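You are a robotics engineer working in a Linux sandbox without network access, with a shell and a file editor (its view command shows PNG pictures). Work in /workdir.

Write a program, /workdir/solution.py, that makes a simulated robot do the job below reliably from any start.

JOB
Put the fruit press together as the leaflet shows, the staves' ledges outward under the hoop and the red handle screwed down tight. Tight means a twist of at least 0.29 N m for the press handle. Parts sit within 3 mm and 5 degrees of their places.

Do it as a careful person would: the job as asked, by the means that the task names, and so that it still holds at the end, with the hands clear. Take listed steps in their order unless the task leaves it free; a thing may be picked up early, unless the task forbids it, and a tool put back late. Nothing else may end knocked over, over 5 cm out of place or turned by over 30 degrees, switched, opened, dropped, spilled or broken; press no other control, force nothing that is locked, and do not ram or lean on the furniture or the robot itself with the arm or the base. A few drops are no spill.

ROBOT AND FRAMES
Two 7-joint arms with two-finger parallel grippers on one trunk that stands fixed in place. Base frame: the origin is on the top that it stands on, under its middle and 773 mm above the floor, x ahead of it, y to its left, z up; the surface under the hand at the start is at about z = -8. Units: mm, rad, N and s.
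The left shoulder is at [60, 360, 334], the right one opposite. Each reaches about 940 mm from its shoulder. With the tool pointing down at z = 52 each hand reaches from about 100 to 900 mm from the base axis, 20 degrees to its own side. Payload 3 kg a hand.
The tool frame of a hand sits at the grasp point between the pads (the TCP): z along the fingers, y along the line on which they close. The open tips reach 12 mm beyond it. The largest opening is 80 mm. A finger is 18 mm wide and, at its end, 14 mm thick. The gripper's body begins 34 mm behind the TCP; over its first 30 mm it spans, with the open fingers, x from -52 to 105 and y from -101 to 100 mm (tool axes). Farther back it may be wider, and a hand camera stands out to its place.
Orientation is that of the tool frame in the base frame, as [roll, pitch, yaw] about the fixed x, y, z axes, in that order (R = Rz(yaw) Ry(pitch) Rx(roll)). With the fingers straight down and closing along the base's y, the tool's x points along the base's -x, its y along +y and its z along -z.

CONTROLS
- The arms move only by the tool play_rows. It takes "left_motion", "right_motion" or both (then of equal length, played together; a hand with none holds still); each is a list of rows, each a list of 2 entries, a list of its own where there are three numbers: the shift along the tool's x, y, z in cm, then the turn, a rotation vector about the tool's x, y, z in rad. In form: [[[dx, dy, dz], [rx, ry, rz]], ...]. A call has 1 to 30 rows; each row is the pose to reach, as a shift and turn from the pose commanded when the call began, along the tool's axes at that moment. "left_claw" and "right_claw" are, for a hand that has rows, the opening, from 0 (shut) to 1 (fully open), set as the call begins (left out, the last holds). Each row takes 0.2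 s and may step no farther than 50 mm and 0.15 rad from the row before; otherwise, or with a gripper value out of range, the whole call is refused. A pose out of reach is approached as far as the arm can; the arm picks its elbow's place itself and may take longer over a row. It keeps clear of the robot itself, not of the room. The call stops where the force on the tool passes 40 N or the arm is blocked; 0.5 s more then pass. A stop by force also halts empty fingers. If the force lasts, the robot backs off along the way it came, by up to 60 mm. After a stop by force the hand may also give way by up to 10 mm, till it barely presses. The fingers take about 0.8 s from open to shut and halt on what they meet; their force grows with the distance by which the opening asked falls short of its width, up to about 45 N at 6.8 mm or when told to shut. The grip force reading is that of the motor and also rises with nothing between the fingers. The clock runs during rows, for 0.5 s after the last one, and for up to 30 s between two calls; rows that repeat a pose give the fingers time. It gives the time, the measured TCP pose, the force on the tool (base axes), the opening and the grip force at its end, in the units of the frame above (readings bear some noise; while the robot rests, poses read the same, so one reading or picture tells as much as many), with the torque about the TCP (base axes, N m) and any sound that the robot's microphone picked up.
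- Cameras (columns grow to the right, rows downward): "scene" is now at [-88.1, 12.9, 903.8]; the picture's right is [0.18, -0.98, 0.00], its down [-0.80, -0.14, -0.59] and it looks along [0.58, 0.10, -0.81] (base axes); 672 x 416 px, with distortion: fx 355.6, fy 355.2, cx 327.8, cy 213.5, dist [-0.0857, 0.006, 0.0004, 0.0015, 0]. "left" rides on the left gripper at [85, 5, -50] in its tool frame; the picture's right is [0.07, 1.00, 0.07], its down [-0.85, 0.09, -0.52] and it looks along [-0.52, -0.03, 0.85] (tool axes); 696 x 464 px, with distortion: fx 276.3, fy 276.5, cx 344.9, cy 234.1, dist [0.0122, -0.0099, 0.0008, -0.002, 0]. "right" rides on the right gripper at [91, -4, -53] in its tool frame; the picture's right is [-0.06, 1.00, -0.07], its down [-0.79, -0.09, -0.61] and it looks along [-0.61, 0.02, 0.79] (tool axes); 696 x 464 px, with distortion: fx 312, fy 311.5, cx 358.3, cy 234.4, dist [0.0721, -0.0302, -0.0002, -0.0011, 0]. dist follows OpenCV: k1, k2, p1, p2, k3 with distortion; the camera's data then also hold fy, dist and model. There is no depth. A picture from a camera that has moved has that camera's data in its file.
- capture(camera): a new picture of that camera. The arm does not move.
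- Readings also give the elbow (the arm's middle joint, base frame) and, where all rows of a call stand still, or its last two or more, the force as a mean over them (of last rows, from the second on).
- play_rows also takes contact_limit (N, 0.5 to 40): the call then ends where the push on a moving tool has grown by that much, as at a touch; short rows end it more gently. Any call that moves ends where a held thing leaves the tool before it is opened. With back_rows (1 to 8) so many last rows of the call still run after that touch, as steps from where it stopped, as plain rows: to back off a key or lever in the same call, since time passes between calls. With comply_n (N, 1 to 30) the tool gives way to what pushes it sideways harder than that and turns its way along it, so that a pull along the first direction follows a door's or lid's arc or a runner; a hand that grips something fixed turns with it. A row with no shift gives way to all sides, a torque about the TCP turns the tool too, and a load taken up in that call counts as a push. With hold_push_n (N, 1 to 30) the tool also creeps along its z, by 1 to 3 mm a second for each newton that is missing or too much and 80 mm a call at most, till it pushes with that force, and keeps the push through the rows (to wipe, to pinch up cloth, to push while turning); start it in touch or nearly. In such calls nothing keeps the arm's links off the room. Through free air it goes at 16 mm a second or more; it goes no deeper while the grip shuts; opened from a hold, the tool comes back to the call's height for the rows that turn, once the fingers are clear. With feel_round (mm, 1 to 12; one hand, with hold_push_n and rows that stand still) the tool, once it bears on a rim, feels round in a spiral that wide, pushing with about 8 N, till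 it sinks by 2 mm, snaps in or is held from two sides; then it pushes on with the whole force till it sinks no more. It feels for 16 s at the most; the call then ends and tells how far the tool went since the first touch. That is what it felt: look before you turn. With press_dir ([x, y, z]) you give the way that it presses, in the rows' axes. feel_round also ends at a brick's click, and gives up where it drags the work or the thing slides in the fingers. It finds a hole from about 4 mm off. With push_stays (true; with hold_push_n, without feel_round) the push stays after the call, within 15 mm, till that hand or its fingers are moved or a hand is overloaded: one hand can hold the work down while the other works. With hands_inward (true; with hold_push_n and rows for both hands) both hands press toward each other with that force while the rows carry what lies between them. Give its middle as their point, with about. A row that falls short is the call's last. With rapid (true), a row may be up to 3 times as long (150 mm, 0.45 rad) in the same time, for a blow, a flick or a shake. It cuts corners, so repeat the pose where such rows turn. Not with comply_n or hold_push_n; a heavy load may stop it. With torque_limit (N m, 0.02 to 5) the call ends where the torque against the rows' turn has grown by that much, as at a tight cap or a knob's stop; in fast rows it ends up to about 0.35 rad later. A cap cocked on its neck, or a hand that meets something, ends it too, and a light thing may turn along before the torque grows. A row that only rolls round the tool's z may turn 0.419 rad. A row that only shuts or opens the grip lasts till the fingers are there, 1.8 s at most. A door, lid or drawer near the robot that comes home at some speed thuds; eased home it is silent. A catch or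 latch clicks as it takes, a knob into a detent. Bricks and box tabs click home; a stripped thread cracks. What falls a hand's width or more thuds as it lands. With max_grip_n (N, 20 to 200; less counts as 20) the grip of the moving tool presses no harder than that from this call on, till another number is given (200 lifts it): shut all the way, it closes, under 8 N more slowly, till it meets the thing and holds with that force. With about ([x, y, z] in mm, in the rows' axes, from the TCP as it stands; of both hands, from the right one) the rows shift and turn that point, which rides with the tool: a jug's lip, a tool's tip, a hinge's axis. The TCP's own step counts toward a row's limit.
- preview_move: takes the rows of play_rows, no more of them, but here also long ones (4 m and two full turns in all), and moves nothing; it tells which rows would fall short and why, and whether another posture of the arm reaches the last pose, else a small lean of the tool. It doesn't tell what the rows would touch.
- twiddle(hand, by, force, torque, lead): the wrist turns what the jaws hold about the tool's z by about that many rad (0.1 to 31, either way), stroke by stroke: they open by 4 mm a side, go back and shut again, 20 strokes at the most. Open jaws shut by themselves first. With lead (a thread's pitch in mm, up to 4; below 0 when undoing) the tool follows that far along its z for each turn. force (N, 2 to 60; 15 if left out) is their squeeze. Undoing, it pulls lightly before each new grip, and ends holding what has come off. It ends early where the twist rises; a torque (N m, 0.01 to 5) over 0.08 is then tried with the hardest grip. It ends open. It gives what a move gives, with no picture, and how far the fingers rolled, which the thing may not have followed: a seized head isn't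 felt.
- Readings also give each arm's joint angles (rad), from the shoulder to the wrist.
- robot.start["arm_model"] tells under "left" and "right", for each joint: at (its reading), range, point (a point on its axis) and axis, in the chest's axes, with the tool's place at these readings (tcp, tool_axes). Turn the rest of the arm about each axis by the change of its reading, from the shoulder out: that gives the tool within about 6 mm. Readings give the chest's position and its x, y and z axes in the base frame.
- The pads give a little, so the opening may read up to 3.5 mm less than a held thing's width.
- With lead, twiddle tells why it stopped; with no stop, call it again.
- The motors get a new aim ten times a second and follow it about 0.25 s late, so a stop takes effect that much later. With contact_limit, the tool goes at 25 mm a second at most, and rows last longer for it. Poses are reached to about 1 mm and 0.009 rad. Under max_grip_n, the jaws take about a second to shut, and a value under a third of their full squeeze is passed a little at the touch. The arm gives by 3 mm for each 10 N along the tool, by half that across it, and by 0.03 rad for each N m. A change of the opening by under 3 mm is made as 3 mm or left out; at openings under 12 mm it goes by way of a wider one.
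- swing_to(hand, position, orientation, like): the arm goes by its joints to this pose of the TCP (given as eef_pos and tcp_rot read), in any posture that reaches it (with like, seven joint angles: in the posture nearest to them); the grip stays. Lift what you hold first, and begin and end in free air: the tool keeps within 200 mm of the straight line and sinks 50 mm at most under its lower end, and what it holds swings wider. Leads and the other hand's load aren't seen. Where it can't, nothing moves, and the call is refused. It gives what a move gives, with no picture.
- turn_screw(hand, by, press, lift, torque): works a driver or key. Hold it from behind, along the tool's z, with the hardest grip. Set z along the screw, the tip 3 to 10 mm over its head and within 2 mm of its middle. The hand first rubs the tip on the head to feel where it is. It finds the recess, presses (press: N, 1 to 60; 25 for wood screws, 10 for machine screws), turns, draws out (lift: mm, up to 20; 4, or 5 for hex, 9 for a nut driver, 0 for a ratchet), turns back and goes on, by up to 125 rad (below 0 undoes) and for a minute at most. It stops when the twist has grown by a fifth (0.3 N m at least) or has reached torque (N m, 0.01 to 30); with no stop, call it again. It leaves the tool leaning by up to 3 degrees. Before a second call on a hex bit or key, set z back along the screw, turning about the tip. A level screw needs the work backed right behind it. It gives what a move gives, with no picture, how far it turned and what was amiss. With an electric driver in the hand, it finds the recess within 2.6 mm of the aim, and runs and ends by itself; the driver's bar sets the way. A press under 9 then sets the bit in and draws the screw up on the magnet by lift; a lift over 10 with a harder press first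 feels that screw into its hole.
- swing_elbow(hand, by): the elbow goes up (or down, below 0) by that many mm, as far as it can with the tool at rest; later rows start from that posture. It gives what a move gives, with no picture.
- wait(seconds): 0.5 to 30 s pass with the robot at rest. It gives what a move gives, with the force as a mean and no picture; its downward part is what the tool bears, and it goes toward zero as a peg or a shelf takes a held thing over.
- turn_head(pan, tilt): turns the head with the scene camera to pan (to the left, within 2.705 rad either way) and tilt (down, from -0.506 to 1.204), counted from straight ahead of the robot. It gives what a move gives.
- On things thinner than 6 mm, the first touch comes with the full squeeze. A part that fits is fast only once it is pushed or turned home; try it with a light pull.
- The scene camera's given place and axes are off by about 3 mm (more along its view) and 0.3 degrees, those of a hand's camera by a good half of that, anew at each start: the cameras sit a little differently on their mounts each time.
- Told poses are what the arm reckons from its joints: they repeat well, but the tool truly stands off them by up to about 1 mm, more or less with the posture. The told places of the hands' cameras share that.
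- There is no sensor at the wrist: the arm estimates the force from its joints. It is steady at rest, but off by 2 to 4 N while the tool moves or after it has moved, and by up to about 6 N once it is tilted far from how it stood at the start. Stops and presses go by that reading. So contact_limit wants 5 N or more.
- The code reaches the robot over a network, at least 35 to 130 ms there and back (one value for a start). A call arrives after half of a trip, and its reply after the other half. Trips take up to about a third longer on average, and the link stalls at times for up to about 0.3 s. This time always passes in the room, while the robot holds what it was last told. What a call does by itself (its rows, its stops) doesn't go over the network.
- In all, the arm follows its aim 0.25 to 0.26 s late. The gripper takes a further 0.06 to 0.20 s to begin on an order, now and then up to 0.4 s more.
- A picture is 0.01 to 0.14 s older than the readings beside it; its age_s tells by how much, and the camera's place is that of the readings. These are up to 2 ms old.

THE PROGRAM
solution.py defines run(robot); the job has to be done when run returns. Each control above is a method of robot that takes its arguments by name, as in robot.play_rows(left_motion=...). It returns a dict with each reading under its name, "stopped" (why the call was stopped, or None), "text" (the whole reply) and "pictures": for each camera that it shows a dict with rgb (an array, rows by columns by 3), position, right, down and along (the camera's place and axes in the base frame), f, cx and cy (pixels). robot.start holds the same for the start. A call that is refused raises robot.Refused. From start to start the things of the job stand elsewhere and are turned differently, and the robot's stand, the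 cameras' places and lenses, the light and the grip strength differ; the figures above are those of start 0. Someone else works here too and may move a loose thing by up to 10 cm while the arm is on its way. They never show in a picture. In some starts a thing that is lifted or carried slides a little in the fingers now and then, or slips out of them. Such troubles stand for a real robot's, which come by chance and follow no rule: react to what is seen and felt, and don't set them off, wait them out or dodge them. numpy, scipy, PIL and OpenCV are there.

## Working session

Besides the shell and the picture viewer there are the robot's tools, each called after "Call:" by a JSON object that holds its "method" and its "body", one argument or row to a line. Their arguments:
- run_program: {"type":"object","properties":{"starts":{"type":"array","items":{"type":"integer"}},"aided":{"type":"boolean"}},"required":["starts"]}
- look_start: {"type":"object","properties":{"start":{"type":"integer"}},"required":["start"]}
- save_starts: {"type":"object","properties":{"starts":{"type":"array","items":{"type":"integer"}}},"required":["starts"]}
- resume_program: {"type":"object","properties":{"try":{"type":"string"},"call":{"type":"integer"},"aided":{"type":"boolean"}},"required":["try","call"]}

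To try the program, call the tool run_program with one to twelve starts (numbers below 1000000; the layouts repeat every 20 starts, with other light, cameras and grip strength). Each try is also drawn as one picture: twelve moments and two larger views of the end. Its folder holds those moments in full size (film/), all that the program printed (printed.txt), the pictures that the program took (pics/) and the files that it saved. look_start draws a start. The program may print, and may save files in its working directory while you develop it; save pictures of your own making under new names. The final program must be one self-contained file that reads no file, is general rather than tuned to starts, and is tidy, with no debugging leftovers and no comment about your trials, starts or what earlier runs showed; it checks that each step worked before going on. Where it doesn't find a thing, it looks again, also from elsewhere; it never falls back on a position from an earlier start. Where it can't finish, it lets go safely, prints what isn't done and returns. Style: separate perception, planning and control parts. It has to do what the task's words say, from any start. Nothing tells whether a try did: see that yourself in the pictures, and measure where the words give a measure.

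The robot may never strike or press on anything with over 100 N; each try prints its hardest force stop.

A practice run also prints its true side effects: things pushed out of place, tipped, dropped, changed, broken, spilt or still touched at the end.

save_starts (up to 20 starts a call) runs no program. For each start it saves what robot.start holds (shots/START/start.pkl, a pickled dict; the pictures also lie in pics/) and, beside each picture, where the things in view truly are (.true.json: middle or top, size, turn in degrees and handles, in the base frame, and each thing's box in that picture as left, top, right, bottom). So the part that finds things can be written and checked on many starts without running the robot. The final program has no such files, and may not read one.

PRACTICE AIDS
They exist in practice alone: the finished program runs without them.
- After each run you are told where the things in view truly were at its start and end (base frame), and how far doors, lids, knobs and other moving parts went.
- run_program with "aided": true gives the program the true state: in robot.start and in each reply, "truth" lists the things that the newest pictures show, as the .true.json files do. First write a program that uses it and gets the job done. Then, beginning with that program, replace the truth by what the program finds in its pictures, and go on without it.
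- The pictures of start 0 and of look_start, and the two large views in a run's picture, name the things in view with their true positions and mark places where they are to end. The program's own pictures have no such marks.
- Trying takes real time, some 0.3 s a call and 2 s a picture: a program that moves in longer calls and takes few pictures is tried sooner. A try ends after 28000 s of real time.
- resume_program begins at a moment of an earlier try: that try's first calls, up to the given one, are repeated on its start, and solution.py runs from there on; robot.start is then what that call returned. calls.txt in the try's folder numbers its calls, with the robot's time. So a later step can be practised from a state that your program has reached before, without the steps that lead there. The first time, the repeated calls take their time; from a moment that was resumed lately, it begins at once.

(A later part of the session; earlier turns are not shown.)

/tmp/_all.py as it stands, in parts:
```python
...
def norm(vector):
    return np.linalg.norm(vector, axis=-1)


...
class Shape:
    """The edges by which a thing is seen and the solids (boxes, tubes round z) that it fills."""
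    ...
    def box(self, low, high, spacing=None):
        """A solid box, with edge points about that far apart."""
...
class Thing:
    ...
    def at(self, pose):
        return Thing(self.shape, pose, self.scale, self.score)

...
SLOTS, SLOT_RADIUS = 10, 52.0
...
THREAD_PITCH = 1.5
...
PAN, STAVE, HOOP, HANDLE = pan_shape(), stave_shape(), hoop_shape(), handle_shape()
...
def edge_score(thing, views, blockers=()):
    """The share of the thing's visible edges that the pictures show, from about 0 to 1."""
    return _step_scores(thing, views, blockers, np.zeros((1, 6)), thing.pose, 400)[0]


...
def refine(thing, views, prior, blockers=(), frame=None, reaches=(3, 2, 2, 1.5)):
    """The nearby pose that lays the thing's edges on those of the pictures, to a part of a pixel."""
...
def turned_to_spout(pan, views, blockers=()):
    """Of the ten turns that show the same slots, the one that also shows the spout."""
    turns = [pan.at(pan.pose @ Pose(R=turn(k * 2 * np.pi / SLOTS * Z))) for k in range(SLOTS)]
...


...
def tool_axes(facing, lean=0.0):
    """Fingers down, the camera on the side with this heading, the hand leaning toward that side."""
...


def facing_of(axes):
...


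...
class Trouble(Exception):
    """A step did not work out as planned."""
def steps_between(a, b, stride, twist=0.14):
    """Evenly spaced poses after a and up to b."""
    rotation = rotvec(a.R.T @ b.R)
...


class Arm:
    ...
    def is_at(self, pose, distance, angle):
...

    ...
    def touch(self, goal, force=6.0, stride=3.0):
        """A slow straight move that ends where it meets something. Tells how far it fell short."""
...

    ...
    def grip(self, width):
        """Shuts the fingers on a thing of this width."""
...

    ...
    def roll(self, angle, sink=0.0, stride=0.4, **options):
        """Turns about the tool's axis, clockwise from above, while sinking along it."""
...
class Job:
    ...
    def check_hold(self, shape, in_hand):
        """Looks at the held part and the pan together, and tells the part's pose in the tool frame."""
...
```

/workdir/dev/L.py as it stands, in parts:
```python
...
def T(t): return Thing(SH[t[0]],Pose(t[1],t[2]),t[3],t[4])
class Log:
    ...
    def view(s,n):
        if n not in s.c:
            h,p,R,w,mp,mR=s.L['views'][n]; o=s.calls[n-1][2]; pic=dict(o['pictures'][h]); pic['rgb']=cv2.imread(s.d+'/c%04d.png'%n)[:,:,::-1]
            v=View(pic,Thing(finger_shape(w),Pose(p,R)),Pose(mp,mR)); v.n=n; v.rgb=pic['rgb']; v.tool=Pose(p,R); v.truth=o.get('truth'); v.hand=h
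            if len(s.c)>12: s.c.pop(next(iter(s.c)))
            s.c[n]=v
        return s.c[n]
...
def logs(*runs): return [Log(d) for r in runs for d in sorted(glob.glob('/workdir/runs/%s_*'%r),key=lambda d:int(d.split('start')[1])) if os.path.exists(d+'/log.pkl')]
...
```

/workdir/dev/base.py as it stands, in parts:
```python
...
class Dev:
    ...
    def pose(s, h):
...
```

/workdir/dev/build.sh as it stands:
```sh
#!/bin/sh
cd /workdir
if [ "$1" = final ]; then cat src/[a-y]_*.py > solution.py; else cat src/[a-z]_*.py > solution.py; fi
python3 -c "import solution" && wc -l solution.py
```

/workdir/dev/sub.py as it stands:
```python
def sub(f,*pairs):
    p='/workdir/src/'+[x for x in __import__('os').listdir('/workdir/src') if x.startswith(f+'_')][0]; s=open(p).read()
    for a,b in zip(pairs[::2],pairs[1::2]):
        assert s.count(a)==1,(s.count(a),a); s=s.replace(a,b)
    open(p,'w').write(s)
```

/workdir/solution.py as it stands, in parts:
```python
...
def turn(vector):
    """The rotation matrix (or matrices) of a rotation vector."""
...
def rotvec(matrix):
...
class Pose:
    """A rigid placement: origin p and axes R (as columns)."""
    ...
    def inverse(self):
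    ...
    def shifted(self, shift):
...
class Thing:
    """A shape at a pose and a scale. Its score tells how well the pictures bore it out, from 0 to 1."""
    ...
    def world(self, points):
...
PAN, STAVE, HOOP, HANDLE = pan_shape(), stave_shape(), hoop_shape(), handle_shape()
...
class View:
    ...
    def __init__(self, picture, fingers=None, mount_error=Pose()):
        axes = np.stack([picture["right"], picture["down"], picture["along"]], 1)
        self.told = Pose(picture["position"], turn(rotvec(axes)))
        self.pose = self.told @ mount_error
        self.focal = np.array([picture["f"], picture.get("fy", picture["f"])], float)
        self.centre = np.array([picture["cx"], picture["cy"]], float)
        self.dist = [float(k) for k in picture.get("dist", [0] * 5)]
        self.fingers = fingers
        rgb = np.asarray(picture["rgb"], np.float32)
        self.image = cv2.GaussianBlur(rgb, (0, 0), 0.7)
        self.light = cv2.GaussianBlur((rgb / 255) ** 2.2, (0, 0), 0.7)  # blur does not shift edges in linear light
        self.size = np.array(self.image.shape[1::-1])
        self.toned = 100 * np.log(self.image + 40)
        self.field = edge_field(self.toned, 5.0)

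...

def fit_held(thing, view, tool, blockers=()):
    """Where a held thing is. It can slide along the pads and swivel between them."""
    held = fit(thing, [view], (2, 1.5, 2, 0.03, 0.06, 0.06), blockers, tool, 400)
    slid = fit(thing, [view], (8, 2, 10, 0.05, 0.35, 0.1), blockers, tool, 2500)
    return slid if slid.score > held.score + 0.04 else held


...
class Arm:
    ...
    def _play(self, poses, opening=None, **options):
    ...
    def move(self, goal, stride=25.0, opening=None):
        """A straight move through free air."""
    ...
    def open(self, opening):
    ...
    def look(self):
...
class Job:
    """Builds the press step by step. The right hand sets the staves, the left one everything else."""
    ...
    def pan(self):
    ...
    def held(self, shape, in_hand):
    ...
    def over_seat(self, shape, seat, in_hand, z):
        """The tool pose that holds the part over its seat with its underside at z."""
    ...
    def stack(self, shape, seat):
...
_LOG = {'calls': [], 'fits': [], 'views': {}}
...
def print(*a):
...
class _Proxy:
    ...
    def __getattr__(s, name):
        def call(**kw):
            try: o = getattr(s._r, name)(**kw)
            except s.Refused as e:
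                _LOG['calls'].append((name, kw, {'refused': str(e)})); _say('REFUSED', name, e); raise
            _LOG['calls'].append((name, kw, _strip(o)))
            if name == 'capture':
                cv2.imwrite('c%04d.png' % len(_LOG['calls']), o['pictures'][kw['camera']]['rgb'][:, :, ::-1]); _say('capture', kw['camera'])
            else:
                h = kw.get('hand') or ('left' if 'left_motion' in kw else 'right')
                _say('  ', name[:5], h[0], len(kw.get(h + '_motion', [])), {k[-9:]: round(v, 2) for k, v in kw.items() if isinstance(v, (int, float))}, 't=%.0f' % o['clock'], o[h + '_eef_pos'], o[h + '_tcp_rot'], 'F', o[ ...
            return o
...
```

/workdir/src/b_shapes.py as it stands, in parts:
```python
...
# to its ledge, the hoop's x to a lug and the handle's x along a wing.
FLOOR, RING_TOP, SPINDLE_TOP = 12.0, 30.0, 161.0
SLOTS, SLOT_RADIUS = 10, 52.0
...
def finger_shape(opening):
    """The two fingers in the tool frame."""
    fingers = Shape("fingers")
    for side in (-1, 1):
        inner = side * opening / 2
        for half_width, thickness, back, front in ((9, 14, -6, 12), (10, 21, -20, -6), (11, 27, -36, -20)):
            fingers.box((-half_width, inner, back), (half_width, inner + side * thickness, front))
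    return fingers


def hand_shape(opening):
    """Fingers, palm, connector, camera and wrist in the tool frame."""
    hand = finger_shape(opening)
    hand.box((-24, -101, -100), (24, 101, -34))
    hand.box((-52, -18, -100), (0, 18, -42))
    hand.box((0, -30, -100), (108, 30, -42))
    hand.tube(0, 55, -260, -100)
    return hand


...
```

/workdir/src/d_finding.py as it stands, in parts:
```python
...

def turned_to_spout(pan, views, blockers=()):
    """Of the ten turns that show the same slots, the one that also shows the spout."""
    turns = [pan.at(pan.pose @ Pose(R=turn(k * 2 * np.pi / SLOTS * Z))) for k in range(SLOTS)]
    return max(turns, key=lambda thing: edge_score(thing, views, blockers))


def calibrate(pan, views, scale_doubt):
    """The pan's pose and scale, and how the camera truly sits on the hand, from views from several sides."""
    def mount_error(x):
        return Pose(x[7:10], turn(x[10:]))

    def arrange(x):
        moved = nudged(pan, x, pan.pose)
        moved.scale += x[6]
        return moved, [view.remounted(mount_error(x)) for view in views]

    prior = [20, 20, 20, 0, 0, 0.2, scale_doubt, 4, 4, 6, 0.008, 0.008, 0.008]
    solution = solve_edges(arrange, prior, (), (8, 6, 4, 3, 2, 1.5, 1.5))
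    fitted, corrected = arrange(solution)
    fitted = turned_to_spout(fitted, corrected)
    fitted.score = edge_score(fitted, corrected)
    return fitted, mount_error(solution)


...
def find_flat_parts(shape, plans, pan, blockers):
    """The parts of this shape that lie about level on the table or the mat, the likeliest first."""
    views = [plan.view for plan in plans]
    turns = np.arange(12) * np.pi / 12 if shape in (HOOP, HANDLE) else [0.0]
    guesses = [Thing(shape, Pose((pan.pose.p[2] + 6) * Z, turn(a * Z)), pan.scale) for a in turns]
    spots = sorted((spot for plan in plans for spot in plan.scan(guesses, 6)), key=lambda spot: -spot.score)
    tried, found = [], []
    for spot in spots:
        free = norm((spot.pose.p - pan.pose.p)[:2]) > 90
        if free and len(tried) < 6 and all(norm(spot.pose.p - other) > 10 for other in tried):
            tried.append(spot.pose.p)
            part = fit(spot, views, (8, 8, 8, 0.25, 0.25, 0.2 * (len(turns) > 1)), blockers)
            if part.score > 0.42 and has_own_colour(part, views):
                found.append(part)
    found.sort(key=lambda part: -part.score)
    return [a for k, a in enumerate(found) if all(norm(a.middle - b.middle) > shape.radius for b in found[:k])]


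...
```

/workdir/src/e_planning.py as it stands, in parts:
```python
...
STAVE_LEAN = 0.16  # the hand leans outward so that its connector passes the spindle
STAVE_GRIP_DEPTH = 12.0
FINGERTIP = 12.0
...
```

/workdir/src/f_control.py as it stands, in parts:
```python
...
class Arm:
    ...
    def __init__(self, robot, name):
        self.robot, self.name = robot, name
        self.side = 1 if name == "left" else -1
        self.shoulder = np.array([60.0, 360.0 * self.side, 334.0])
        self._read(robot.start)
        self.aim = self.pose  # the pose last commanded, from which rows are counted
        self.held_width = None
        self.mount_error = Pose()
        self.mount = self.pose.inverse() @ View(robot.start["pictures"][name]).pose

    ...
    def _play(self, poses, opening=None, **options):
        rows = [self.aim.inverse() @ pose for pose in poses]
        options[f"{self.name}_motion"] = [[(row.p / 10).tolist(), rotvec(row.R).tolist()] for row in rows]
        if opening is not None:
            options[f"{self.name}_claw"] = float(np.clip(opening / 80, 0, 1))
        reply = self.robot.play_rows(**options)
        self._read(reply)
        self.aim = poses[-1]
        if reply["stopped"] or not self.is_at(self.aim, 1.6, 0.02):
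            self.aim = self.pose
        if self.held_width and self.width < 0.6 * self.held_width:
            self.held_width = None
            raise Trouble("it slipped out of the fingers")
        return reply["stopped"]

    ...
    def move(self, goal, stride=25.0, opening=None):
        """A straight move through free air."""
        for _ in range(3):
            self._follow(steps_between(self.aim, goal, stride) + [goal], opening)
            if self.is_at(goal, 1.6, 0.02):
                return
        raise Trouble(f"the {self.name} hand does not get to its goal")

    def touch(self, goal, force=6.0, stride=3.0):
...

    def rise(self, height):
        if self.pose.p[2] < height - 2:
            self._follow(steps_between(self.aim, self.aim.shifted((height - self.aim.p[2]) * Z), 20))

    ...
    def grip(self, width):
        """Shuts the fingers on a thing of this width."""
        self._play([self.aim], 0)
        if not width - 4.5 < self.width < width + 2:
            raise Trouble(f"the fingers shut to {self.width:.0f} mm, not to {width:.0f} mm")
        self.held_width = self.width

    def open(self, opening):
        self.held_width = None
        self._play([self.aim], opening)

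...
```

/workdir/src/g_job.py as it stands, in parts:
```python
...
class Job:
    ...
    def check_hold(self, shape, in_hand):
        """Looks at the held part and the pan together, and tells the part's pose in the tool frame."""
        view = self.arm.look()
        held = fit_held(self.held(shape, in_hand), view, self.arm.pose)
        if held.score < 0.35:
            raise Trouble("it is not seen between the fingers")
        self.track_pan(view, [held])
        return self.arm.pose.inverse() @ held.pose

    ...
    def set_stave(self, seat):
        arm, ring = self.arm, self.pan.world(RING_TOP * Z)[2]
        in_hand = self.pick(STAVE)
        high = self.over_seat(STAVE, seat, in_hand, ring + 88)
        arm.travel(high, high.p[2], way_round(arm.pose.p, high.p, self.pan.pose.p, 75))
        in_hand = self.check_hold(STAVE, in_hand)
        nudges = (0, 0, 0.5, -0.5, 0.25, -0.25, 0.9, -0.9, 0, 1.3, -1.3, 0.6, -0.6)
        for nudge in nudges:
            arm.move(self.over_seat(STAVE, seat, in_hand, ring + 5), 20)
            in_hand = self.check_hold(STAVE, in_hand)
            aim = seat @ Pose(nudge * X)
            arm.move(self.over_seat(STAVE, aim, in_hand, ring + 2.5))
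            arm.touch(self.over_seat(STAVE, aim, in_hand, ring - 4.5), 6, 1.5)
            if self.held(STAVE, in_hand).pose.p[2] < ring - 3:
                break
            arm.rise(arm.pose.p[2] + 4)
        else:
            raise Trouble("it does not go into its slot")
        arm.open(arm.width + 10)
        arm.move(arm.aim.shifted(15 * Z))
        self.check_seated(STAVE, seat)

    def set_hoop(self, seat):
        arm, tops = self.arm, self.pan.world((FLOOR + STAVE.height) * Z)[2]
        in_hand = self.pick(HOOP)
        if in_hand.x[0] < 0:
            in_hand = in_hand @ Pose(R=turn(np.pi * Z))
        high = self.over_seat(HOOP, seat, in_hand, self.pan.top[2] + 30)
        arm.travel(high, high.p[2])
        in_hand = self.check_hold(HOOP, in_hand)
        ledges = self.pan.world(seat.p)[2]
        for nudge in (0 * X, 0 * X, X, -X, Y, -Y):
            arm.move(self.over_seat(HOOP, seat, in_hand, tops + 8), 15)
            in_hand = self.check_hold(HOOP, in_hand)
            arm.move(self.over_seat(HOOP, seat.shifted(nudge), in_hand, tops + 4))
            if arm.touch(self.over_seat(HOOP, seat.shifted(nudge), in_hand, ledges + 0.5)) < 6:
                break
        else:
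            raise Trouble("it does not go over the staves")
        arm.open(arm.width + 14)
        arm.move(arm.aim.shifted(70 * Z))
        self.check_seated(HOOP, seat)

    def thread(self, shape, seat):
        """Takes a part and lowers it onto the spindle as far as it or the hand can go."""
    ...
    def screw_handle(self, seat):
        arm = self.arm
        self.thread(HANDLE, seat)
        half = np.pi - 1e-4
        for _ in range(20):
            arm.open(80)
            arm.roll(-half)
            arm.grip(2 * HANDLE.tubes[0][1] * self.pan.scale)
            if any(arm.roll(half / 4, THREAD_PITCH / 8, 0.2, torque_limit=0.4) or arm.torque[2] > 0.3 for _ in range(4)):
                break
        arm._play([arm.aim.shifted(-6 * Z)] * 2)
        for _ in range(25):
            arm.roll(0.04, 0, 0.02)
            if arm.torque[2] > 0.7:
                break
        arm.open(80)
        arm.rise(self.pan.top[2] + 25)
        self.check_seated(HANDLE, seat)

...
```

```bash
cd /workdir/dev; cat > exp.py <<'E'
# exp.py run_start call < snippet   : solution.py that restores the job's state and runs exp(job)
from L import *
import base64
l=Log(sys.argv[1]); n=int(sys.argv[2]); snippet=sys.stdin.read() or 'def exp(job): finish(job)\n'
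st={'mount':{}, 'err':{}, 'pan':{}}
for h in ('left','right'):
    o=l.L['start']; p=o['pictures'][h]; tool=Pose(o[h+'_eef_pos'],Rotation.from_euler('xyz',o[h+'_tcp_rot']).as_matrix())
    m=tool.inverse()@Pose(p['position'],turn(rotvec(np.stack([p['right'],p['down'],p['along']],1)))); st['mount'][h]=(m.p.tolist(),m.R.tolist())
for k,v in l.L['views'].items():
    if k<=n: st['err'][v[0]]=(v[4].tolist(),v[5].tolist())
for f in l.fits:
    if f[0]<=n and f[4][0]=='pan': st['pan'][l.L['views'][f[2][0]][0]]=(f[4][1].tolist(),f[4][2].tolist(),float(f[4][3]))
    if f[0]<=n and f[1]=='fit_held':
        ih=Pose(*l.L['views'][f[2][0]][1:3]).inverse()@T(f[4]).pose; st['ih']=(ih.p.tolist(),ih.R.tolist())
st['done']=[int(x.split()[2]) for x in open(l.d+'/log.txt') if ' STEP ' in x and int(x[1:x.index(']')])<=n][-1]
src=''.join(open(f).read() for f in sorted(glob.glob('/workdir/src/[a-z]_*.py')))
src+='''
_ST=%r
def TR(job,*names):
    v=job.arm.look(); t=_LOG['calls'][-1][2].get('truth') or []
    return [(x['name'].split()[-1],x['centre'],x['tilt'],x['foot_top_z']) for x in t if any(a in x['name'] for a in names)]
def _run(robot):
    pics={}
    for h in ('left','right'):
        o=robot.start; c=Pose(o[h+'_eef_pos'],Rotation.from_euler('xyz',o[h+'_tcp_rot']).as_matrix())@Pose(*_ST['mount'][h])
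        pics[h]=dict(position=c.p,right=c.x,down=c.y,along=c.z,f=300,cx=0,cy=0,rgb=np.zeros((8,8,3),np.uint8))
    robot.start=dict(robot.start,pictures=pics)
    job=Job(robot)
    for arm in (job.left,job.right):
        if arm.name in _ST['err']: arm.mount_error=Pose(*_ST['err'][arm.name])
        if arm.name in _ST['pan']: p=_ST['pan'][arm.name]; job.pans[arm]=Thing(PAN,Pose(p[0],p[1]),p[2])
        if robot.start[arm.name+'_finger_force']>10: arm.held_width=arm.width; job.arm=arm
    job.done,job.to_do=job.to_do[:_ST['done']],job.to_do[_ST['done']:]
    job.ih=Pose(*_ST['ih']) if 'ih' in _ST else None
    exp(job)
'''%st+snippet
open('/workdir/solution.py','w').write(src)
E
head -c 600 ../runs/015_start1/calls.txt; sed -n 250,256p ../runs/015_start1/calls.txt | cut -c1-120
python3 exp.py 015_1 253 <<'E'
def exp(job):
    a=job.arm; seat=job.to_do[0][1]; tops=job.pan.world(102.5*Z)[2]; a.move(job.over_seat(HOOP,seat,job.ih,tops+1))
    p0=a.aim
    for d in range(1,26,1):
        a._play([p0.shifted(-d*Z)]*3)
        print(d,'%.1f'%(job.held(HOOP,job.ih).pose.p[2]-tops),a.pose.p[:2],a.force,a.torque)
        if a.force[2]>16: break
    print(TR(job,'hoop'),[x[2] for x in TR(job,'stave')])
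    a.open(30); print(TR(job,'hoop'))
E
```

```text
1 3.6 s play_rows
2 4.6 s play_rows
3 8.4 s play_rows
4 9.5 s play_rows
5 9.5 s capture
6 14.3 s play_rows
7 15.7 s play_rows
8 15.8 s capture
9 19.8 s play_rows
10 21.0 s play_rows
11 21.1 s capture
12 25.2 s play_rows
13 26.6 s play_rows
14 26.7 s capture
15 28.9 s play_rows
16 29.9 s play_rows
17 30.1 s capture
18 33.3 s play_rows
19 34.3 s play_rows
20 34.4 s capture
21 36.6 s play_rows
22 37.6 s play_rows
23 37.7 s capture
24 44.6 s play_rows
25 46.4 s play_rows
26 46.5 s capture
27 47.6 s play_rows
28 49.6 s play_rows
29 50.8 s play_rows
30 55.1 s play_rows
31 56.1 s play_rows
32 56.2 s 250 386.3 s capture
251 388.4 s play_rows
252 388.5 s capture
253 389.6 s play_rows
254 391.4 s play_rows
255 392.4 s play_rows
256 392.5 s capture
```

Call:
{"method": "resume_program", "body": {
  "try": "015_start1",
  "call": 253,
  "aided": true
}}

```text
start 1: the program ran to its end; ended at 423 s after 30 calls; force stops 0; side effects: the hand isn't clear of press hoop; picture: runs/016_start1/film.png
truly, at the start (base frame, mm): fruit press pan middle [584.0, -1.0, 70.0], turned 115.0 degrees; press drain plate middle [672.0, 335.0, 30.0], turned -50.0 degrees; press stave middle [482.0, -367.0, 44.0], turned 77.0 degrees; press stave middle [449.0, -278.0, 44.0], turned 94.0 degrees; press stave middle [448.0, -202.0, 44.0], turned 84.0 degrees; press stave middle [516.0, -375.0, 44.0], turned 95.0 degrees; press stave middle [514.0, -300.0, 44.0], turned 85.0 degrees; press stave middle [544.0, -215.0, 44.0], turned 87.0 degrees; press stave middle [597.0, -367.0, 44.0], turned 74.0 degrees; press stave middle [590.0, -300.0, 44.0], turned 86.0 degrees; press stave middle [620.0, -218.0, 44.0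], turned 87.0 degrees; press stave middle [676.0, -298.0, 44.0], turned 94.0 degrees; press hoop middle [520.0, 347.0, 8.0], turned 111.0 degrees; pressing plate middle [581.0, 223.0, 15.0], turned -76.0 degrees; round press block middle [741.0, 242.0, 8.0], turned 148.0 degrees; round press block middle [769.0, 462.0, 0.0], turned -78.0 degrees
truly, at the end (base frame, mm): fruit press pan middle [584.0, -1.0, 70.0], turned 115.0 degrees; press drain plate middle [579.0, -3.0, 35.0], turned -45.0 degrees; press stave middle [558.0, 42.0, 49.0], turned -155.0 degrees; press stave middle [589.0, 46.0, 49.0], turned 169.0 degrees; press stave middle [617.0, 31.0, 49.0], turned 133.0 degrees; press stave middle [624.0, -29.0, 48.0], turned 61.0 degrees; press stave middle [601.0, -51.0, 48.0], turned 25.0 degrees; press stave middle [541.0, -38.0, 48.0], turned -47.0 degrees; press stave middle [569.0, -54.0, 49.0], turned -11.0 degrees; press stave middle [528.0, -10.0, 49.0], turned -83.0 degrees; press stave middle [535.0, 21.0, 49.0], turned -119.0 degrees; press hoop middle [581.0, -7.0, 70.0], turned 115.0 degrees; pressing plate middle [581.0, 223.0, 15.0], turned -76.0 degrees; round press block middle [769.0, 462.0, 0.0], turned -78.0 degrees; brass thrust ring middle [322.0, 279.0, -3.0], turned -22.0 degrees; fruit press leaflet middle [307.0, -59.0, 126.0], turned 88.0 degrees
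[2] 1 0.1 [550.2  59.8] [-0.4  1.  -1.3] [-0.01 -0.06  0.36]
[3] 2 -1.3 [550.2  59.8] [-0.5  1.2 -1.3] [-0.04 -0.01  0.17]
[4] 3 -1.8 [550.2  60. ] [-0.4  1.2 -1.3] [-0.13  0.    0.05]
[5] 4 -2.8 [551.   60.3] [-0.3  1.2 -1.4] [-0.14 -0.12  0.05]
[6] 5 -3.6 [550.4  60.4] [-0.3  1.1 -1.3] [-0.15  0.02  0.06]
[7] 6 -5.0 [550.5  60.4] [-0.5  0.9 -1. ] [-0.26 -0.04 -0.03]
[8] 7 -5.6 [550.6  60.1] [-0.9  1.  -1.2] [-0.12 -0.08  0.07]
[9] 8 -6.1 [550.7  60.2] [-0.4  1.8  1.6] [-0.12 -0.02  0.15]
[10] 9 -6.1 [550.7  60.2] [-0.1  2.   1.8] [-0.1  -0.05  0.16]
[11] 10 -8.6 [550.7  59.5] [0.3 2.2 5.7] [ 0.13 -0.22  0.13]
[12] 11 -9.3 [551.4  59.2] [1.2 0.7 4.5] [-0.06 -0.28  0.23]
[13] 12 -9.4 [551.3  59.3] [ 2.6 -0.5  4.9] [-0.26 -0.36  0.25]
[14] 13 -11.7 [550.5  60. ] [1.  1.  5.2] [ 0.01 -0.09  0.2 ]
[15] 14 -12.3 [550.9  59.8] [0.9 1.6 5.8] [-0.04  0.01  0.16]
[16] 15 -14.5 [550.7  59.1] [0.2 0.9 3.9] [-0.04 -0.36  0.18]
[17] 16 -14.6 [550.6  59.1] [0.3 0.9 3.9] [-0.06 -0.35  0.18]
[18] 17 -15.7 [550.2  59.4] [0.4 0.5 4.1] [-0.12 -0.19  0.2 ]
[19] 18 -16.8 [550.1  59.1] [1.1 1.  3.8] [ 0.06 -0.17  0.24]
[20] 19 -17.3 [550.2  59.6] [1.4 0.6 4.5] [-0.03 -0.14  0.2 ]
[21] 20 -18.4 [550.3  59.3] [1.  0.5 4.4] [ 0.04 -0.11  0.13]
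[22] 21 -19.2 [550.6  59. ] [1.2 1.  4.4] [-0.07 -0.1   0.16]
[23] 22 -21.6 [550.5  59.5] [0.6 0.5 3.4] [-0.1  -0.15  0.16]
[24] 23 -21.6 [550.5  59.5] [0.7 0.5 3.3] [-0.08 -0.15  0.15]
[25] 24 -22.4 [550.6  59. ] [1.1 0.7 4.1] [-0.07 -0.17  0.12]
[26] 25 -24.1 [550.6  59. ] [0.6 0.6 4.1] [-0.17 -0.17  0.12]
[28] [('hoop', [579.0, -5.0, 73.0], 0, [66.0, 81.0])] [1, 0, 0, 0, 0, 0, 0, 0, 0, 0]
[30] [('hoop', [581.0, -7.0, 70.0], 3, [59.0, 82.0])]
last step None calls 30 real 61
```

```bash
cd /workdir/dev; python3 exp.py 015_1 253 <<'E'
def exp(job):
    a=job.arm; seat=job.to_do[0][1]; tops=job.pan.world(102.5*Z)[2]; a.move(job.over_seat(HOOP,seat,job.ih,tops+1))
    p0=a.aim
    a.move(p0.shifted(-4*Z),2)
    for d in (X,Y,-X,-Y):
        out=[]
        for r in (1.5,3,4.5):
            a._play([p0.shifted(-4*Z+r*d)]*3); out.append((np.round((a.pose.p-p0.p)@d,1).item(),np.round(a.force@d,1).item())); a.aim=p0.shifted(-4*Z+r*d)
        print(d,out,[x[2] for x in TR(job,'stave')])
    a.move(p0.shifted(-4*Z),2)
    print(TR(job,'hoop'),[x[2] for x in TR(job,'stave')])
    a.open(30); print(TR(job,'hoop'),[(x[1],x[2]) for x in TR(job,'stave') if x[2]])
E
```

```text
(no output)
```

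Call:
{"method": "resume_program", "body": {
  "try": "015_start1",
  "call": 253,
  "aided": true
}}

```text
start 1: the program ran to its end; ended at 410 s after 24 calls; force stops 0; side effects: the hand isn't clear of press hoop; picture: runs/017_start1/film.png
truly, at the start (base frame, mm): fruit press pan middle [584.0, -1.0, 70.0], turned 115.0 degrees; press drain plate middle [672.0, 335.0, 30.0], turned -50.0 degrees; press stave middle [482.0, -367.0, 44.0], turned 77.0 degrees; press stave middle [449.0, -278.0, 44.0], turned 94.0 degrees; press stave middle [448.0, -202.0, 44.0], turned 84.0 degrees; press stave middle [516.0, -375.0, 44.0], turned 95.0 degrees; press stave middle [514.0, -300.0, 44.0], turned 85.0 degrees; press stave middle [544.0, -215.0, 44.0], turned 87.0 degrees; press stave middle [597.0, -367.0, 44.0], turned 74.0 degrees; press stave middle [590.0, -300.0, 44.0], turned 86.0 degrees; press stave middle [620.0, -218.0, 44.0], turned 87.0 degrees; press stave middle [676.0, -298.0, 44.0], turned 94.0 degrees; press hoop middle [520.0, 347.0, 8.0], turned 111.0 degrees; pressing plate middle [581.0, 223.0, 15.0], turned -76.0 degrees; round press block middle [741.0, 242.0, 8.0], turned 148.0 degrees; round press block middle [769.0, 462.0, 0.0], turned -78.0 degrees
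truly, at the end (base frame, mm): fruit press pan middle [584.0, -1.0, 70.0], turned 115.0 degrees; press drain plate middle [579.0, -3.0, 35.0], turned -45.0 degrees; press stave middle [557.0, 44.0, 49.0], turned -155.0 degrees; press stave middle [589.0, 47.0, 48.0], turned 169.0 degrees; press stave middle [617.0, 32.0, 48.0], turned 133.0 degrees; press stave middle [630.0, 3.0, 48.0], turned 97.0 degrees; press stave middle [624.0, -29.0, 48.0], turned 61.0 degrees; press stave middle [601.0, -51.0, 48.0], turned 25.0 degrees; press stave middle [542.0, -38.0, 49.0], turned -47.0 degrees; press stave middle [569.0, -53.0, 49.0], turned -11.0 degrees; press stave middle [529.0, -10.0, 49.0], turned -83.0 degrees; press stave middle [536.0, 21.0, 49.0], turned -119.0 degrees; press hoop middle [583.0, -2.0, 84.0], turned 114.0 degrees; pressing plate middle [581.0, 223.0, 15.0], turned -76.0 degrees; round press block middle [769.0, 462.0, 0.0], turned -78.0 degrees; brass thrust ring middle [322.0, 279.0, -3.0], turned -22.0 degrees
[6] [1. 0. 0.] [(1.0, 0.0), (2.5, -0.3), (4.0, -0.1)] [0, 0, 0, 0, 0, 0, 0, 0, 1, 1]
[10] [0. 1. 0.] [(1.0, 0.6), (3.3, 0.1), (4.3, 0.2)] [0, 0, 0, 0, 0, 0, 0, 0, 0, 0]
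[14] [-1. -0. -0.] [(1.4, -0.2), (2.8, -0.2), (4.9, -0.3)] [0, 0, 0, 1, 1, 0, 0, 0, 0, 0]
[18] [-0. -1. -0.] [(1.7, -1.7), (2.9, -2.0), (4.7, -1.9)] [2, 1, 1, 0, 0, 0, 0, 0, 0, 0]
[21] [('hoop', [580.0, -4.0, 95.0], 0, [88.0, 102.0])] [0, 0, 0, 0, 0, 0, 0, 0, 0, 0]
[24] [('hoop', [583.0, -2.0, 84.0], 4, [72.0, 96.0])] [([542.0, -38.0, 49.0], 3), ([569.0, -53.0, 49.0], 2), ([529.0, -10.0, 49.0], 3), ([536.0, 21.0, 49.0], 4)]
last step None calls 24 real 33
```

```bash
cd /workdir/dev; python3 - <<'E'
from L import *
for l in logs('015'):
    print(l.name,[(f[0],f[4][0][:3],round(f[4][4],2),np.round(f[4][1]-f[3][1],1).tolist()) for f in l.fits if f[1] in('fit_held','look_closely') and (norm(f[4][1]-f[3][1])>2.2 or f[4][4]<.45)])
l=Log('015_5')
print([(f[0],f[1][:5],f[4][0][:3],round(f[4][4],2),round(f[4][1][2].item(),1)) for f in l.fits if f[0]>=289 and f[4][0]!='pan'])
for n in list(range(356,366))+list(range(420,441)):
    name,kw,o=l.calls[n-1]
    print(n,o['left_eef_pos'],o['left_tcp_rot'][2],o['left_contact_force'],o['left_torque'][2],o['left_width'],(o['stopped'] or '')[28:50])
E
python3 L.py 1.25 3 015_5:298,312,340,345,355,441:c
```

```text
015_0 []
015_1 []
015_2 [(82, 'sta', 0.71, [3.0, -0.4, 2.0])]
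015_3 [(272, 'hoo', 0.57, [-0.0, 1.4, 1.7]), (280, 'hoo', 0.58, [0.7, 1.0, 2.3])]
015_4 [(152, 'sta', 0.83, [-1.8, -0.5, -1.5]), (276, 'hoo', 0.32, [0.0, 1.7, 0.4]), (276, 'hoo', 0.28, [0.3, 0.5, -0.2])]
015_5 []
[(289, 'check', 'hoo', 0.68, 65.2), (292, 'look_', 'pre', 0.69, -2.0), (292, 'look_', 'pre', 0.65, -2.0), (298, 'fit_h', 'pre', 0.7, 170.1), (298, 'fit_h', 'pre', 0.7, 170.1), (303, 'check', 'pre', 0.32, 73.7), (306, 'look_', 'blo', 0.75, -1.9), (306, 'look_', 'blo', 0.7, -2.2), (312, 'fit_h', 'blo', 0.61, 172.2), (312, 'fit_h', 'blo', 0.62, 172.1), (317, 'check', 'blo', 0.62, 95.8), (320, 'look_', 'blo', 0.76, -1.5), (320, 'look_', 'blo', 0.7, -1.6), (326, 'fit_h', 'blo', 0.63, 171.1), (326, 'fit_h', 'blo', 0.62, 171.0), (331, 'check', 'blo', 0.61, 107.9), (334, 'look_', 'was', 0.69, -0.7), (334, 'look_', 'was', 0.69, -0.6), (340, 'fit_h', 'was', 0.67, 171.9), (340, 'fit_h', 'was', 0.7, 172.0), (345, 'check', 'was', 0.61, 123.4), (348, 'look_', 'han', 0.69, -1.4), (348, 'look_', 'han', 0.69, -1.3), (355, 'fit_h', 'han', 0.61, 170.8), (355, 'fit_h', 'han', 0.61, 170.9), (441, 'check', 'han', 0.64, 129.8)]
356 [518.5, 69.3, 167.1] 0.602 [0.1, 2.2, 0.0] 0.19 27.2 
357 [518.2, 68.8, 150.5] 0.602 [-1.5, 1.3, 1.4] 0.16 27.2 : the force on the too
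358 [518.3, 68.8, 150.4] 0.602 [-0.8, 1.6, 1.3] 0.16 80.0 
359 [518.1, 68.8, 150.3] -2.536 [-0.8, 0.9, 0.6] 0.02 80.0 
360 [518.3, 68.8, 150.2] -2.541 [-0.2, 0.3, 0.4] 0.01 27.2 
361 [518.3, 67.7, 149.9] 2.957 [0.0, -3.2, 0.5] 0.04 27.2 
362 [517.7, 66.8, 149.8] 2.17 [1.3, -3.4, 1.6] 0.13 27.2 
363 [516.4, 66.7, 149.8] 1.377 [-5.8, -3.3, 1.3] 0.15 27.2 
364 [515.8, 67.2, 149.5] 0.598 [-5.7, -3.1, 1.2] -0.02 27.2 
365 [515.8, 67.3, 149.4] 0.595 [-0.3, 1.7, 0.4] -0.02 80.0 
420 [517.4, 68.9, 142.1] 1.106 [-6.9, 3.6, 10.3] 0.3 27.2 
421 [517.4, 68.8, 142.1] 1.068 [-7.1, 2.5, 10.8] 0.23 27.2 
422 [517.4, 68.8, 142.1] 1.026 [-7.4, 2.8, 11.9] 0.23 27.2 
423 [517.5, 68.8, 142.1] 0.989 [-7.4, 2.7, 10.7] 0.23 27.2 
424 [517.5, 68.8, 142.1] 0.95 [-7.4, 2.6, 10.6] 0.23 27.2 
425 [517.5, 68.8, 142.1] 0.909 [-6.7, 2.3, 10.1] 0.25 27.2 
426 [517.5, 68.7, 142.1] 0.871 [-6.7, 2.9, 9.7] 0.27 27.2 
427 [517.5, 68.7, 142.1] 0.83 [-7.0, 3.4, 9.8] 0.26 27.2 
428 [517.6, 68.4, 142.2] 0.793 [-8.1, 2.0, 10.1] 0.27 27.2 
429 [517.6, 68.4, 142.2] 0.75 [-8.6, 2.2, 10.9] 0.3 27.2 
430 [517.6, 68.4, 142.2] 0.709 [-7.2, -0.2, 9.7] 0.3 27.2 
431 [517.6, 68.3, 142.2] 0.669 [-7.4, 0.3, 11.4] 0.29 27.2 
432 [517.6, 68.3, 142.2] 0.63 [-6.0, -0.4, 10.0] 0.3 27.2 
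433 [517.7, 68.3, 142.2] 0.593 [-6.7, 0.1, 9.5] 0.31 27.2 
434 [517.9, 68.4, 142.2] 0.552 [-6.3, 0.0, 9.5] 0.32 27.2 
435 [517.8, 68.3, 142.1] 0.511 [-6.3, 0.6, 8.8] 0.28 27.2 
436 [517.6, 68.2, 142.1] 0.468 [-6.3, 1.3, 8.9] 0.27 26.8 
437 [517.8, 68.2, 142.1] 0.431 [-6.4, 0.4, 8.7] 0.38 27.2 
438 [517.9, 68.2, 142.1] 0.393 [-6.1, -0.2, 9.3] 0.35 27.2 
439 [517.9, 68.5, 142.0] 0.391 [-0.4, 2.0, -0.2] 0.11 80.0 
440 [518.0, 69.2, 171.2] 0.391 [-0.6, 0.3, -0.8] -0.02 80.0 
```

View /workdir/v/a.png

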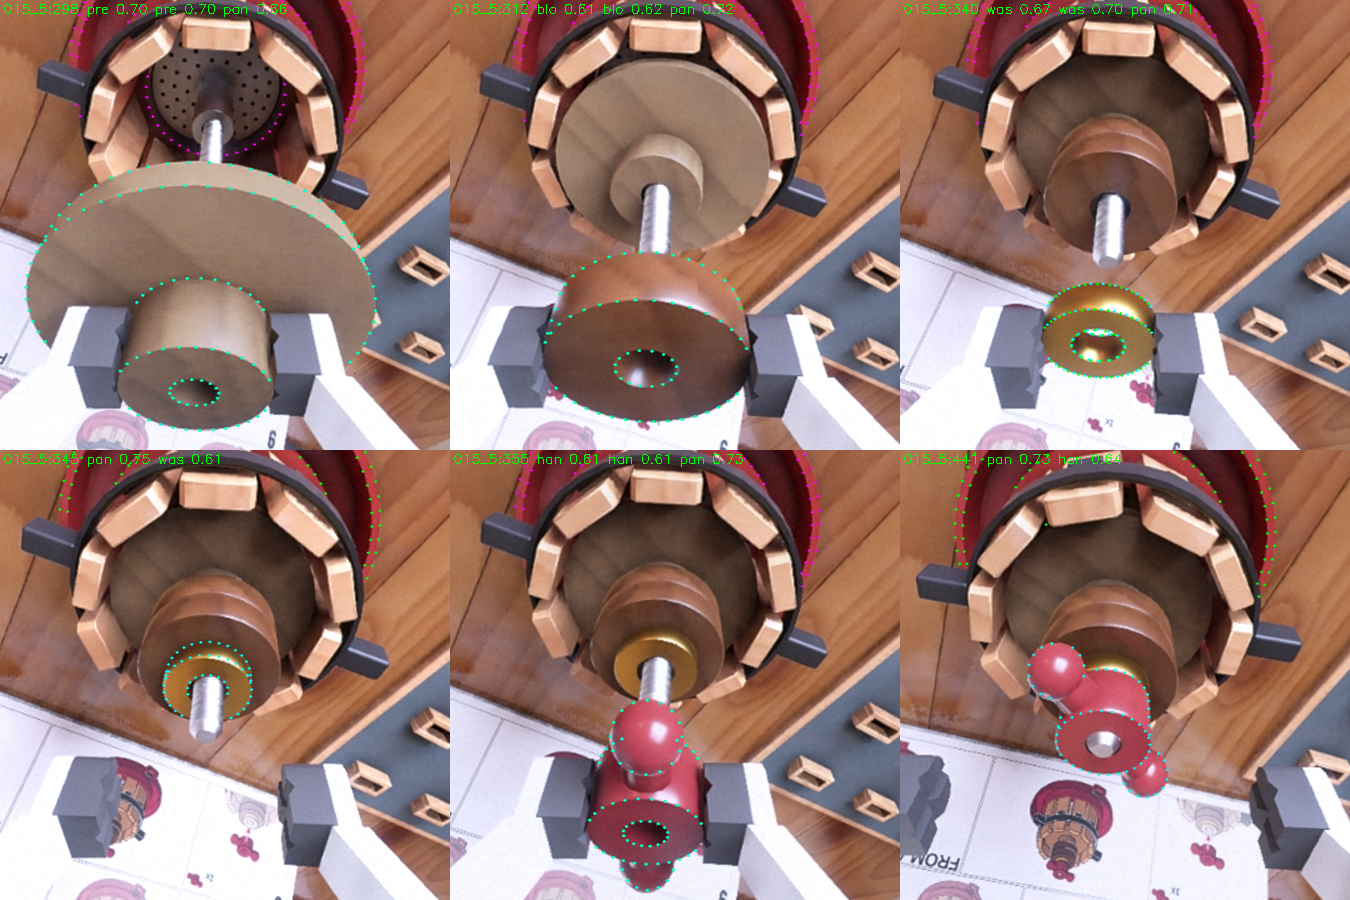

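```bash
cd /workdir/dev; python3 - <<'E'
from L import *
import re,collections
l=Log('015_5'); print(l.calls[362][2]['text']); print([k for k in l.calls[362][2]])
C=collections.Counter()
for l in logs('014','015'):
    for name,kw,o in l.calls:
        t=o.get('text','')
        for line in t.split('\n'):
            if not re.match(r'(left|right)_|clock|chest|head',line): C[re.sub(r'-?\d+\.?\d*','N',line)[:330]]+=1
for k,v in C.most_common(22): print(v,k)
l=Log('015_5')
print([(n,*l.calls[n-1][2]['left_eef_pos'],l.calls[n-1][2]['left_torque'][2]) for n in range(364,416) if 'left_claw' in l.calls[n-1][1] or n>408])
E
```

```text
clock: 531.0
left_eef_pos: [516.4, 66.7, 149.8]
left_tcp_rot: [3.138, -0.003, 1.377]
left_contact_force: [-5.8, -3.3, 1.3]
left_torque: [-0.28, 0.0, 0.15]
left_width: 27.2
left_finger_force: 34.7
left_joint angles: [0.62, 0.262, -0.047, 2.25, 0.012, 0.63, -1.199]
left_elbow: [194.0, 269.0, 617.8]
right_eef_pos: [470.0, -499.9, 329.6]
right_tcp_rot: [3.138, -0.005, -1.564]
right_contact_force: [3.4, -1.1, 1.3]
right_torque: [0.06, 0.36, -0.07]
right_width: 34.8
right_finger_force: 0.0
right_joint angles: [-0.297, -0.34, -0.028, 2.44, -0.019, 1.044, -1.89]
right_elbow: [33.0, -353.9, 659.0]
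left joints allow a turn about the tool's z of: [2.618, -3.84]
chest position: [-0.0, 0.1, 333.9]
chest axes: [[1.0, -0.0001, 0.0], [0.0001, 1.0, 0.0001], [0.0, -0.0001, 1.0]]
head pan, tilt: [0.031, 0.984]
['stopped', 'text', 'clock', 'left_eef_pos', 'left_tcp_rot', 'left_contact_force', 'left_torque', 'left_width', 'left_finger_force', 'left_joint angles', 'left_elbow', 'right_eef_pos', 'right_tcp_rot', 'right_contact_force', 'right_torque', 'right_width', 'right_finger_force', 'right_joint angles', 'right_elbow', "left joints allow a turn about the tool's z of", 'chest position', 'chest axes', 'head pan, tilt', 'truth', 'pictures']
1068 right joints allow a turn about the tool's z of: [N, N]
492 left joints allow a turn about the tool's z of: [N, N]
470 taken
28 stopped in row N (right hand): the force on the tool changed by as much as was asked; the commanded pose now lies on the row's line, as far along as the tool got
17 stopped in row N (left hand): the force on the tool changed by as much as was asked; the commanded pose now lies on the row's line, as far along as the tool got
1 right hand out of reach, approached as far as the arm can: row N (row N: the arm is stretched; short by N mm and N rad)
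1 stopped in row N (left hand): the held thing left the tool; the commanded pose is now the measured one
[(365, 515.8, 67.3, 149.4, -0.02), (367, 518.0, 69.0, 149.6, 0.06), (372, 515.8, 67.2, 148.6, 0.01), (374, 518.2, 68.9, 149.0, 0.14), (379, 515.6, 67.4, 148.3, 0.0), (381, 518.0, 68.8, 148.3, 0.03), (386, 515.8, 67.3, 147.3, 0.08), (388, 518.2, 68.9, 147.4, 0.06), (393, 515.7, 67.1, 146.9, 0.02), (395, 518.0, 68.8, 146.3, 0.04), (400, 515.9, 67.5, 145.3, 0.19), (402, 518.4, 69.0, 145.7, 0.09), (407, 515.5, 67.0, 144.9, 0.05), (409, 518.1, 68.9, 144.7, 0.11), (410, 518.4, 67.4, 144.4, 0.15), (411, 517.7, 66.7, 144.2, 0.1), (412, 517.3, 69.4, 144.1, 0.34), (413, 517.4, 69.4, 144.1, 0.22), (414, 517.4, 69.3, 143.8, 0.33), (415, 517.4, 69.3, 143.7, 0.41)]
```

```bash
cd /workdir/dev; python3 - <<'E'
from sub import sub
sub('b','12.0, 30.0, 161.0','13.0, 30.0, 161.0','h=7.5','h=8.0',
'''    """The two fingers in the tool frame."""
    fingers = Shape("fingers")
''','''    """The two fingers and the palm in the tool frame."""
    fingers = Shape("fingers")
    fingers.box((-24, -101, -100), (24, 101, -34))
''','''    hand.box((-24, -101, -100), (24, 101, -34))
''','')
sub('e','STAVE_GRIP_DEPTH = 12.0','STAVE_GRIP_DEPTH = 11.0')
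sub('d','''def turned_to_spout(pan, views, blockers=()):
    """Of the ten turns that show the same slots, the one that also shows the spout."""
    turns = [pan.at(pan.pose @ Pose(R=turn(k * 2 * np.pi / SLOTS * Z))) for k in range(SLOTS)]
    return max(turns, key=lambda thing: edge_score(thing, views, blockers))
''','''def best_turn(thing, angles, views, blockers=()):
    """The turn about its own axis that shows a nearly round thing's spout, lugs or wings."""
    turns = [thing.at(thing.pose @ Pose(R=turn(angle * Z))) for angle in angles]
    return max(turns, key=lambda turned: edge_score(turned, views, blockers))
''','turned_to_spout(fitted, corrected)','best_turn(fitted, np.arange(SLOTS) * 2 * np.pi / SLOTS, corrected)',
'''            if part.score > 0.42 and has_own''','''            if part.score > 0.3 and len(turns) > 1:
                part = best_turn(part, np.arange(48) * np.pi / 48, views, blockers)
                part = refine(part, views, (2, 2, 2, 0.05, 0.05, 0.1), blockers)
            if part.score > 0.42 and has_own''')
sub('f','''        self.aim = poses[-1]
        if reply["stopped"] or not self.is_at(self.aim, 1.6, 0.02):
            self.aim = self.pose
''','''        self.aim = self.pose if reply["stopped"] or "out of reach" in reply["text"] else poses[-1]
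''','''                return
        raise Trouble(f"the {self.name} hand does not get''','''                return
            self.aim = self.pose
        raise Trouble(f"the {self.name} hand does not get''',
'''    def rise(self''','''    def push(self, goal):
        """A short move against something, to which the arm gives like a spring."""
        self._play(steps_between(self.aim, goal, 2) + [goal])

    def rise(self''',
'''    def open(self, opening):''','''    def shut(self):
        self._play([self.aim], 0)

    def open(self, opening):''','''        self._play([self.aim], 0)
        if not width''','''        self.shut()
        if not width''')
sub('g','< ring - 3:','< ring - 1.7:',
'''        if held.score < 0.35:''','''        if held.score < 0.25:''',
'''        for nudge in (0 * X, 0 * X, X, -X, Y, -Y):
            arm.move(self.over_seat(HOOP, seat, in_hand, tops + 8), 15)
            in_hand = self.check_hold(HOOP, in_hand)
            arm.move(self.over_seat(HOOP, seat.shifted(nudge), in_hand, tops + 4))
            if arm.touch(self.over_seat(HOOP, seat.shifted(nudge), in_hand, ledges + 0.5)) < 6:
                break
        else:
            raise Trouble("it does not go over the staves")
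''','''        for nudge in (0 * X, 0 * X, X, -X, Y, -Y):
            arm.move(self.over_seat(HOOP, seat, in_hand, tops + 8), 15)
            in_hand = self.check_hold(HOOP, in_hand)
            aim = seat @ Pose(nudge - 1.3 * X)  # if it rubs, then next to the fingers, where that cannot tip it
            arm.move(self.over_seat(HOOP, aim, in_hand, tops + 3))
            if arm.touch(self.over_seat(HOOP, aim, in_hand, tops - 5), 6, 2) < 2.5:
                break
        else:
            raise Trouble("it does not go over the staves")
        arm.touch(self.over_seat(HOOP, aim, in_hand, ledges + 3), 28, 2)
        arm.look()
        arm.touch(self.over_seat(HOOP, seat, in_hand, ledges - 2), 20, 1)
''',
'''        for _ in range(20):
            arm.open(80)
            arm.roll(-half)
            arm.grip(2 * HANDLE.tubes[0][1] * self.pan.scale)
            if any(arm.roll(half / 4, THREAD_PITCH / 8, 0.2, torque_limit=0.4) or arm.torque[2] > 0.3 for _ in range(4)):
                break
        arm._play([arm.aim.shifted(-6 * Z)] * 2)
        for _ in range(25):
            arm.roll(0.04, 0, 0.02)
            if arm.torque[2] > 0.7:
                break
        arm.open(80)
''','''        start = Pose((*self.pan.pose.p[:2], arm.pose.p[2]), tool_axes(facing_of(arm.pose.R)))
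        arm.open(80)
        for stroke in range(20):
            arm.move(start.shifted(-stroke * THREAD_PITCH / 2 * Z))
            arm.roll(-half)
            arm.shut()
            arm.push(arm.aim.shifted(-4 * Z))
            risen = any(arm.roll(half / 4, THREAD_PITCH / 8, 0.14, torque_limit=0.45) or arm.torque[2] > 0.45 for _ in range(4))
            for _ in range(30 * risen):
                if arm.torque[2] > 0.7:
                    break
                arm.roll(0.05, 0, 0.025)
            twist = arm.torque[2]
            arm.open(80)
            if risen:
                print("twist", twist, arm.torque[2])
                break
''')
E
./build.sh
```

```text
1291 solution.py
```

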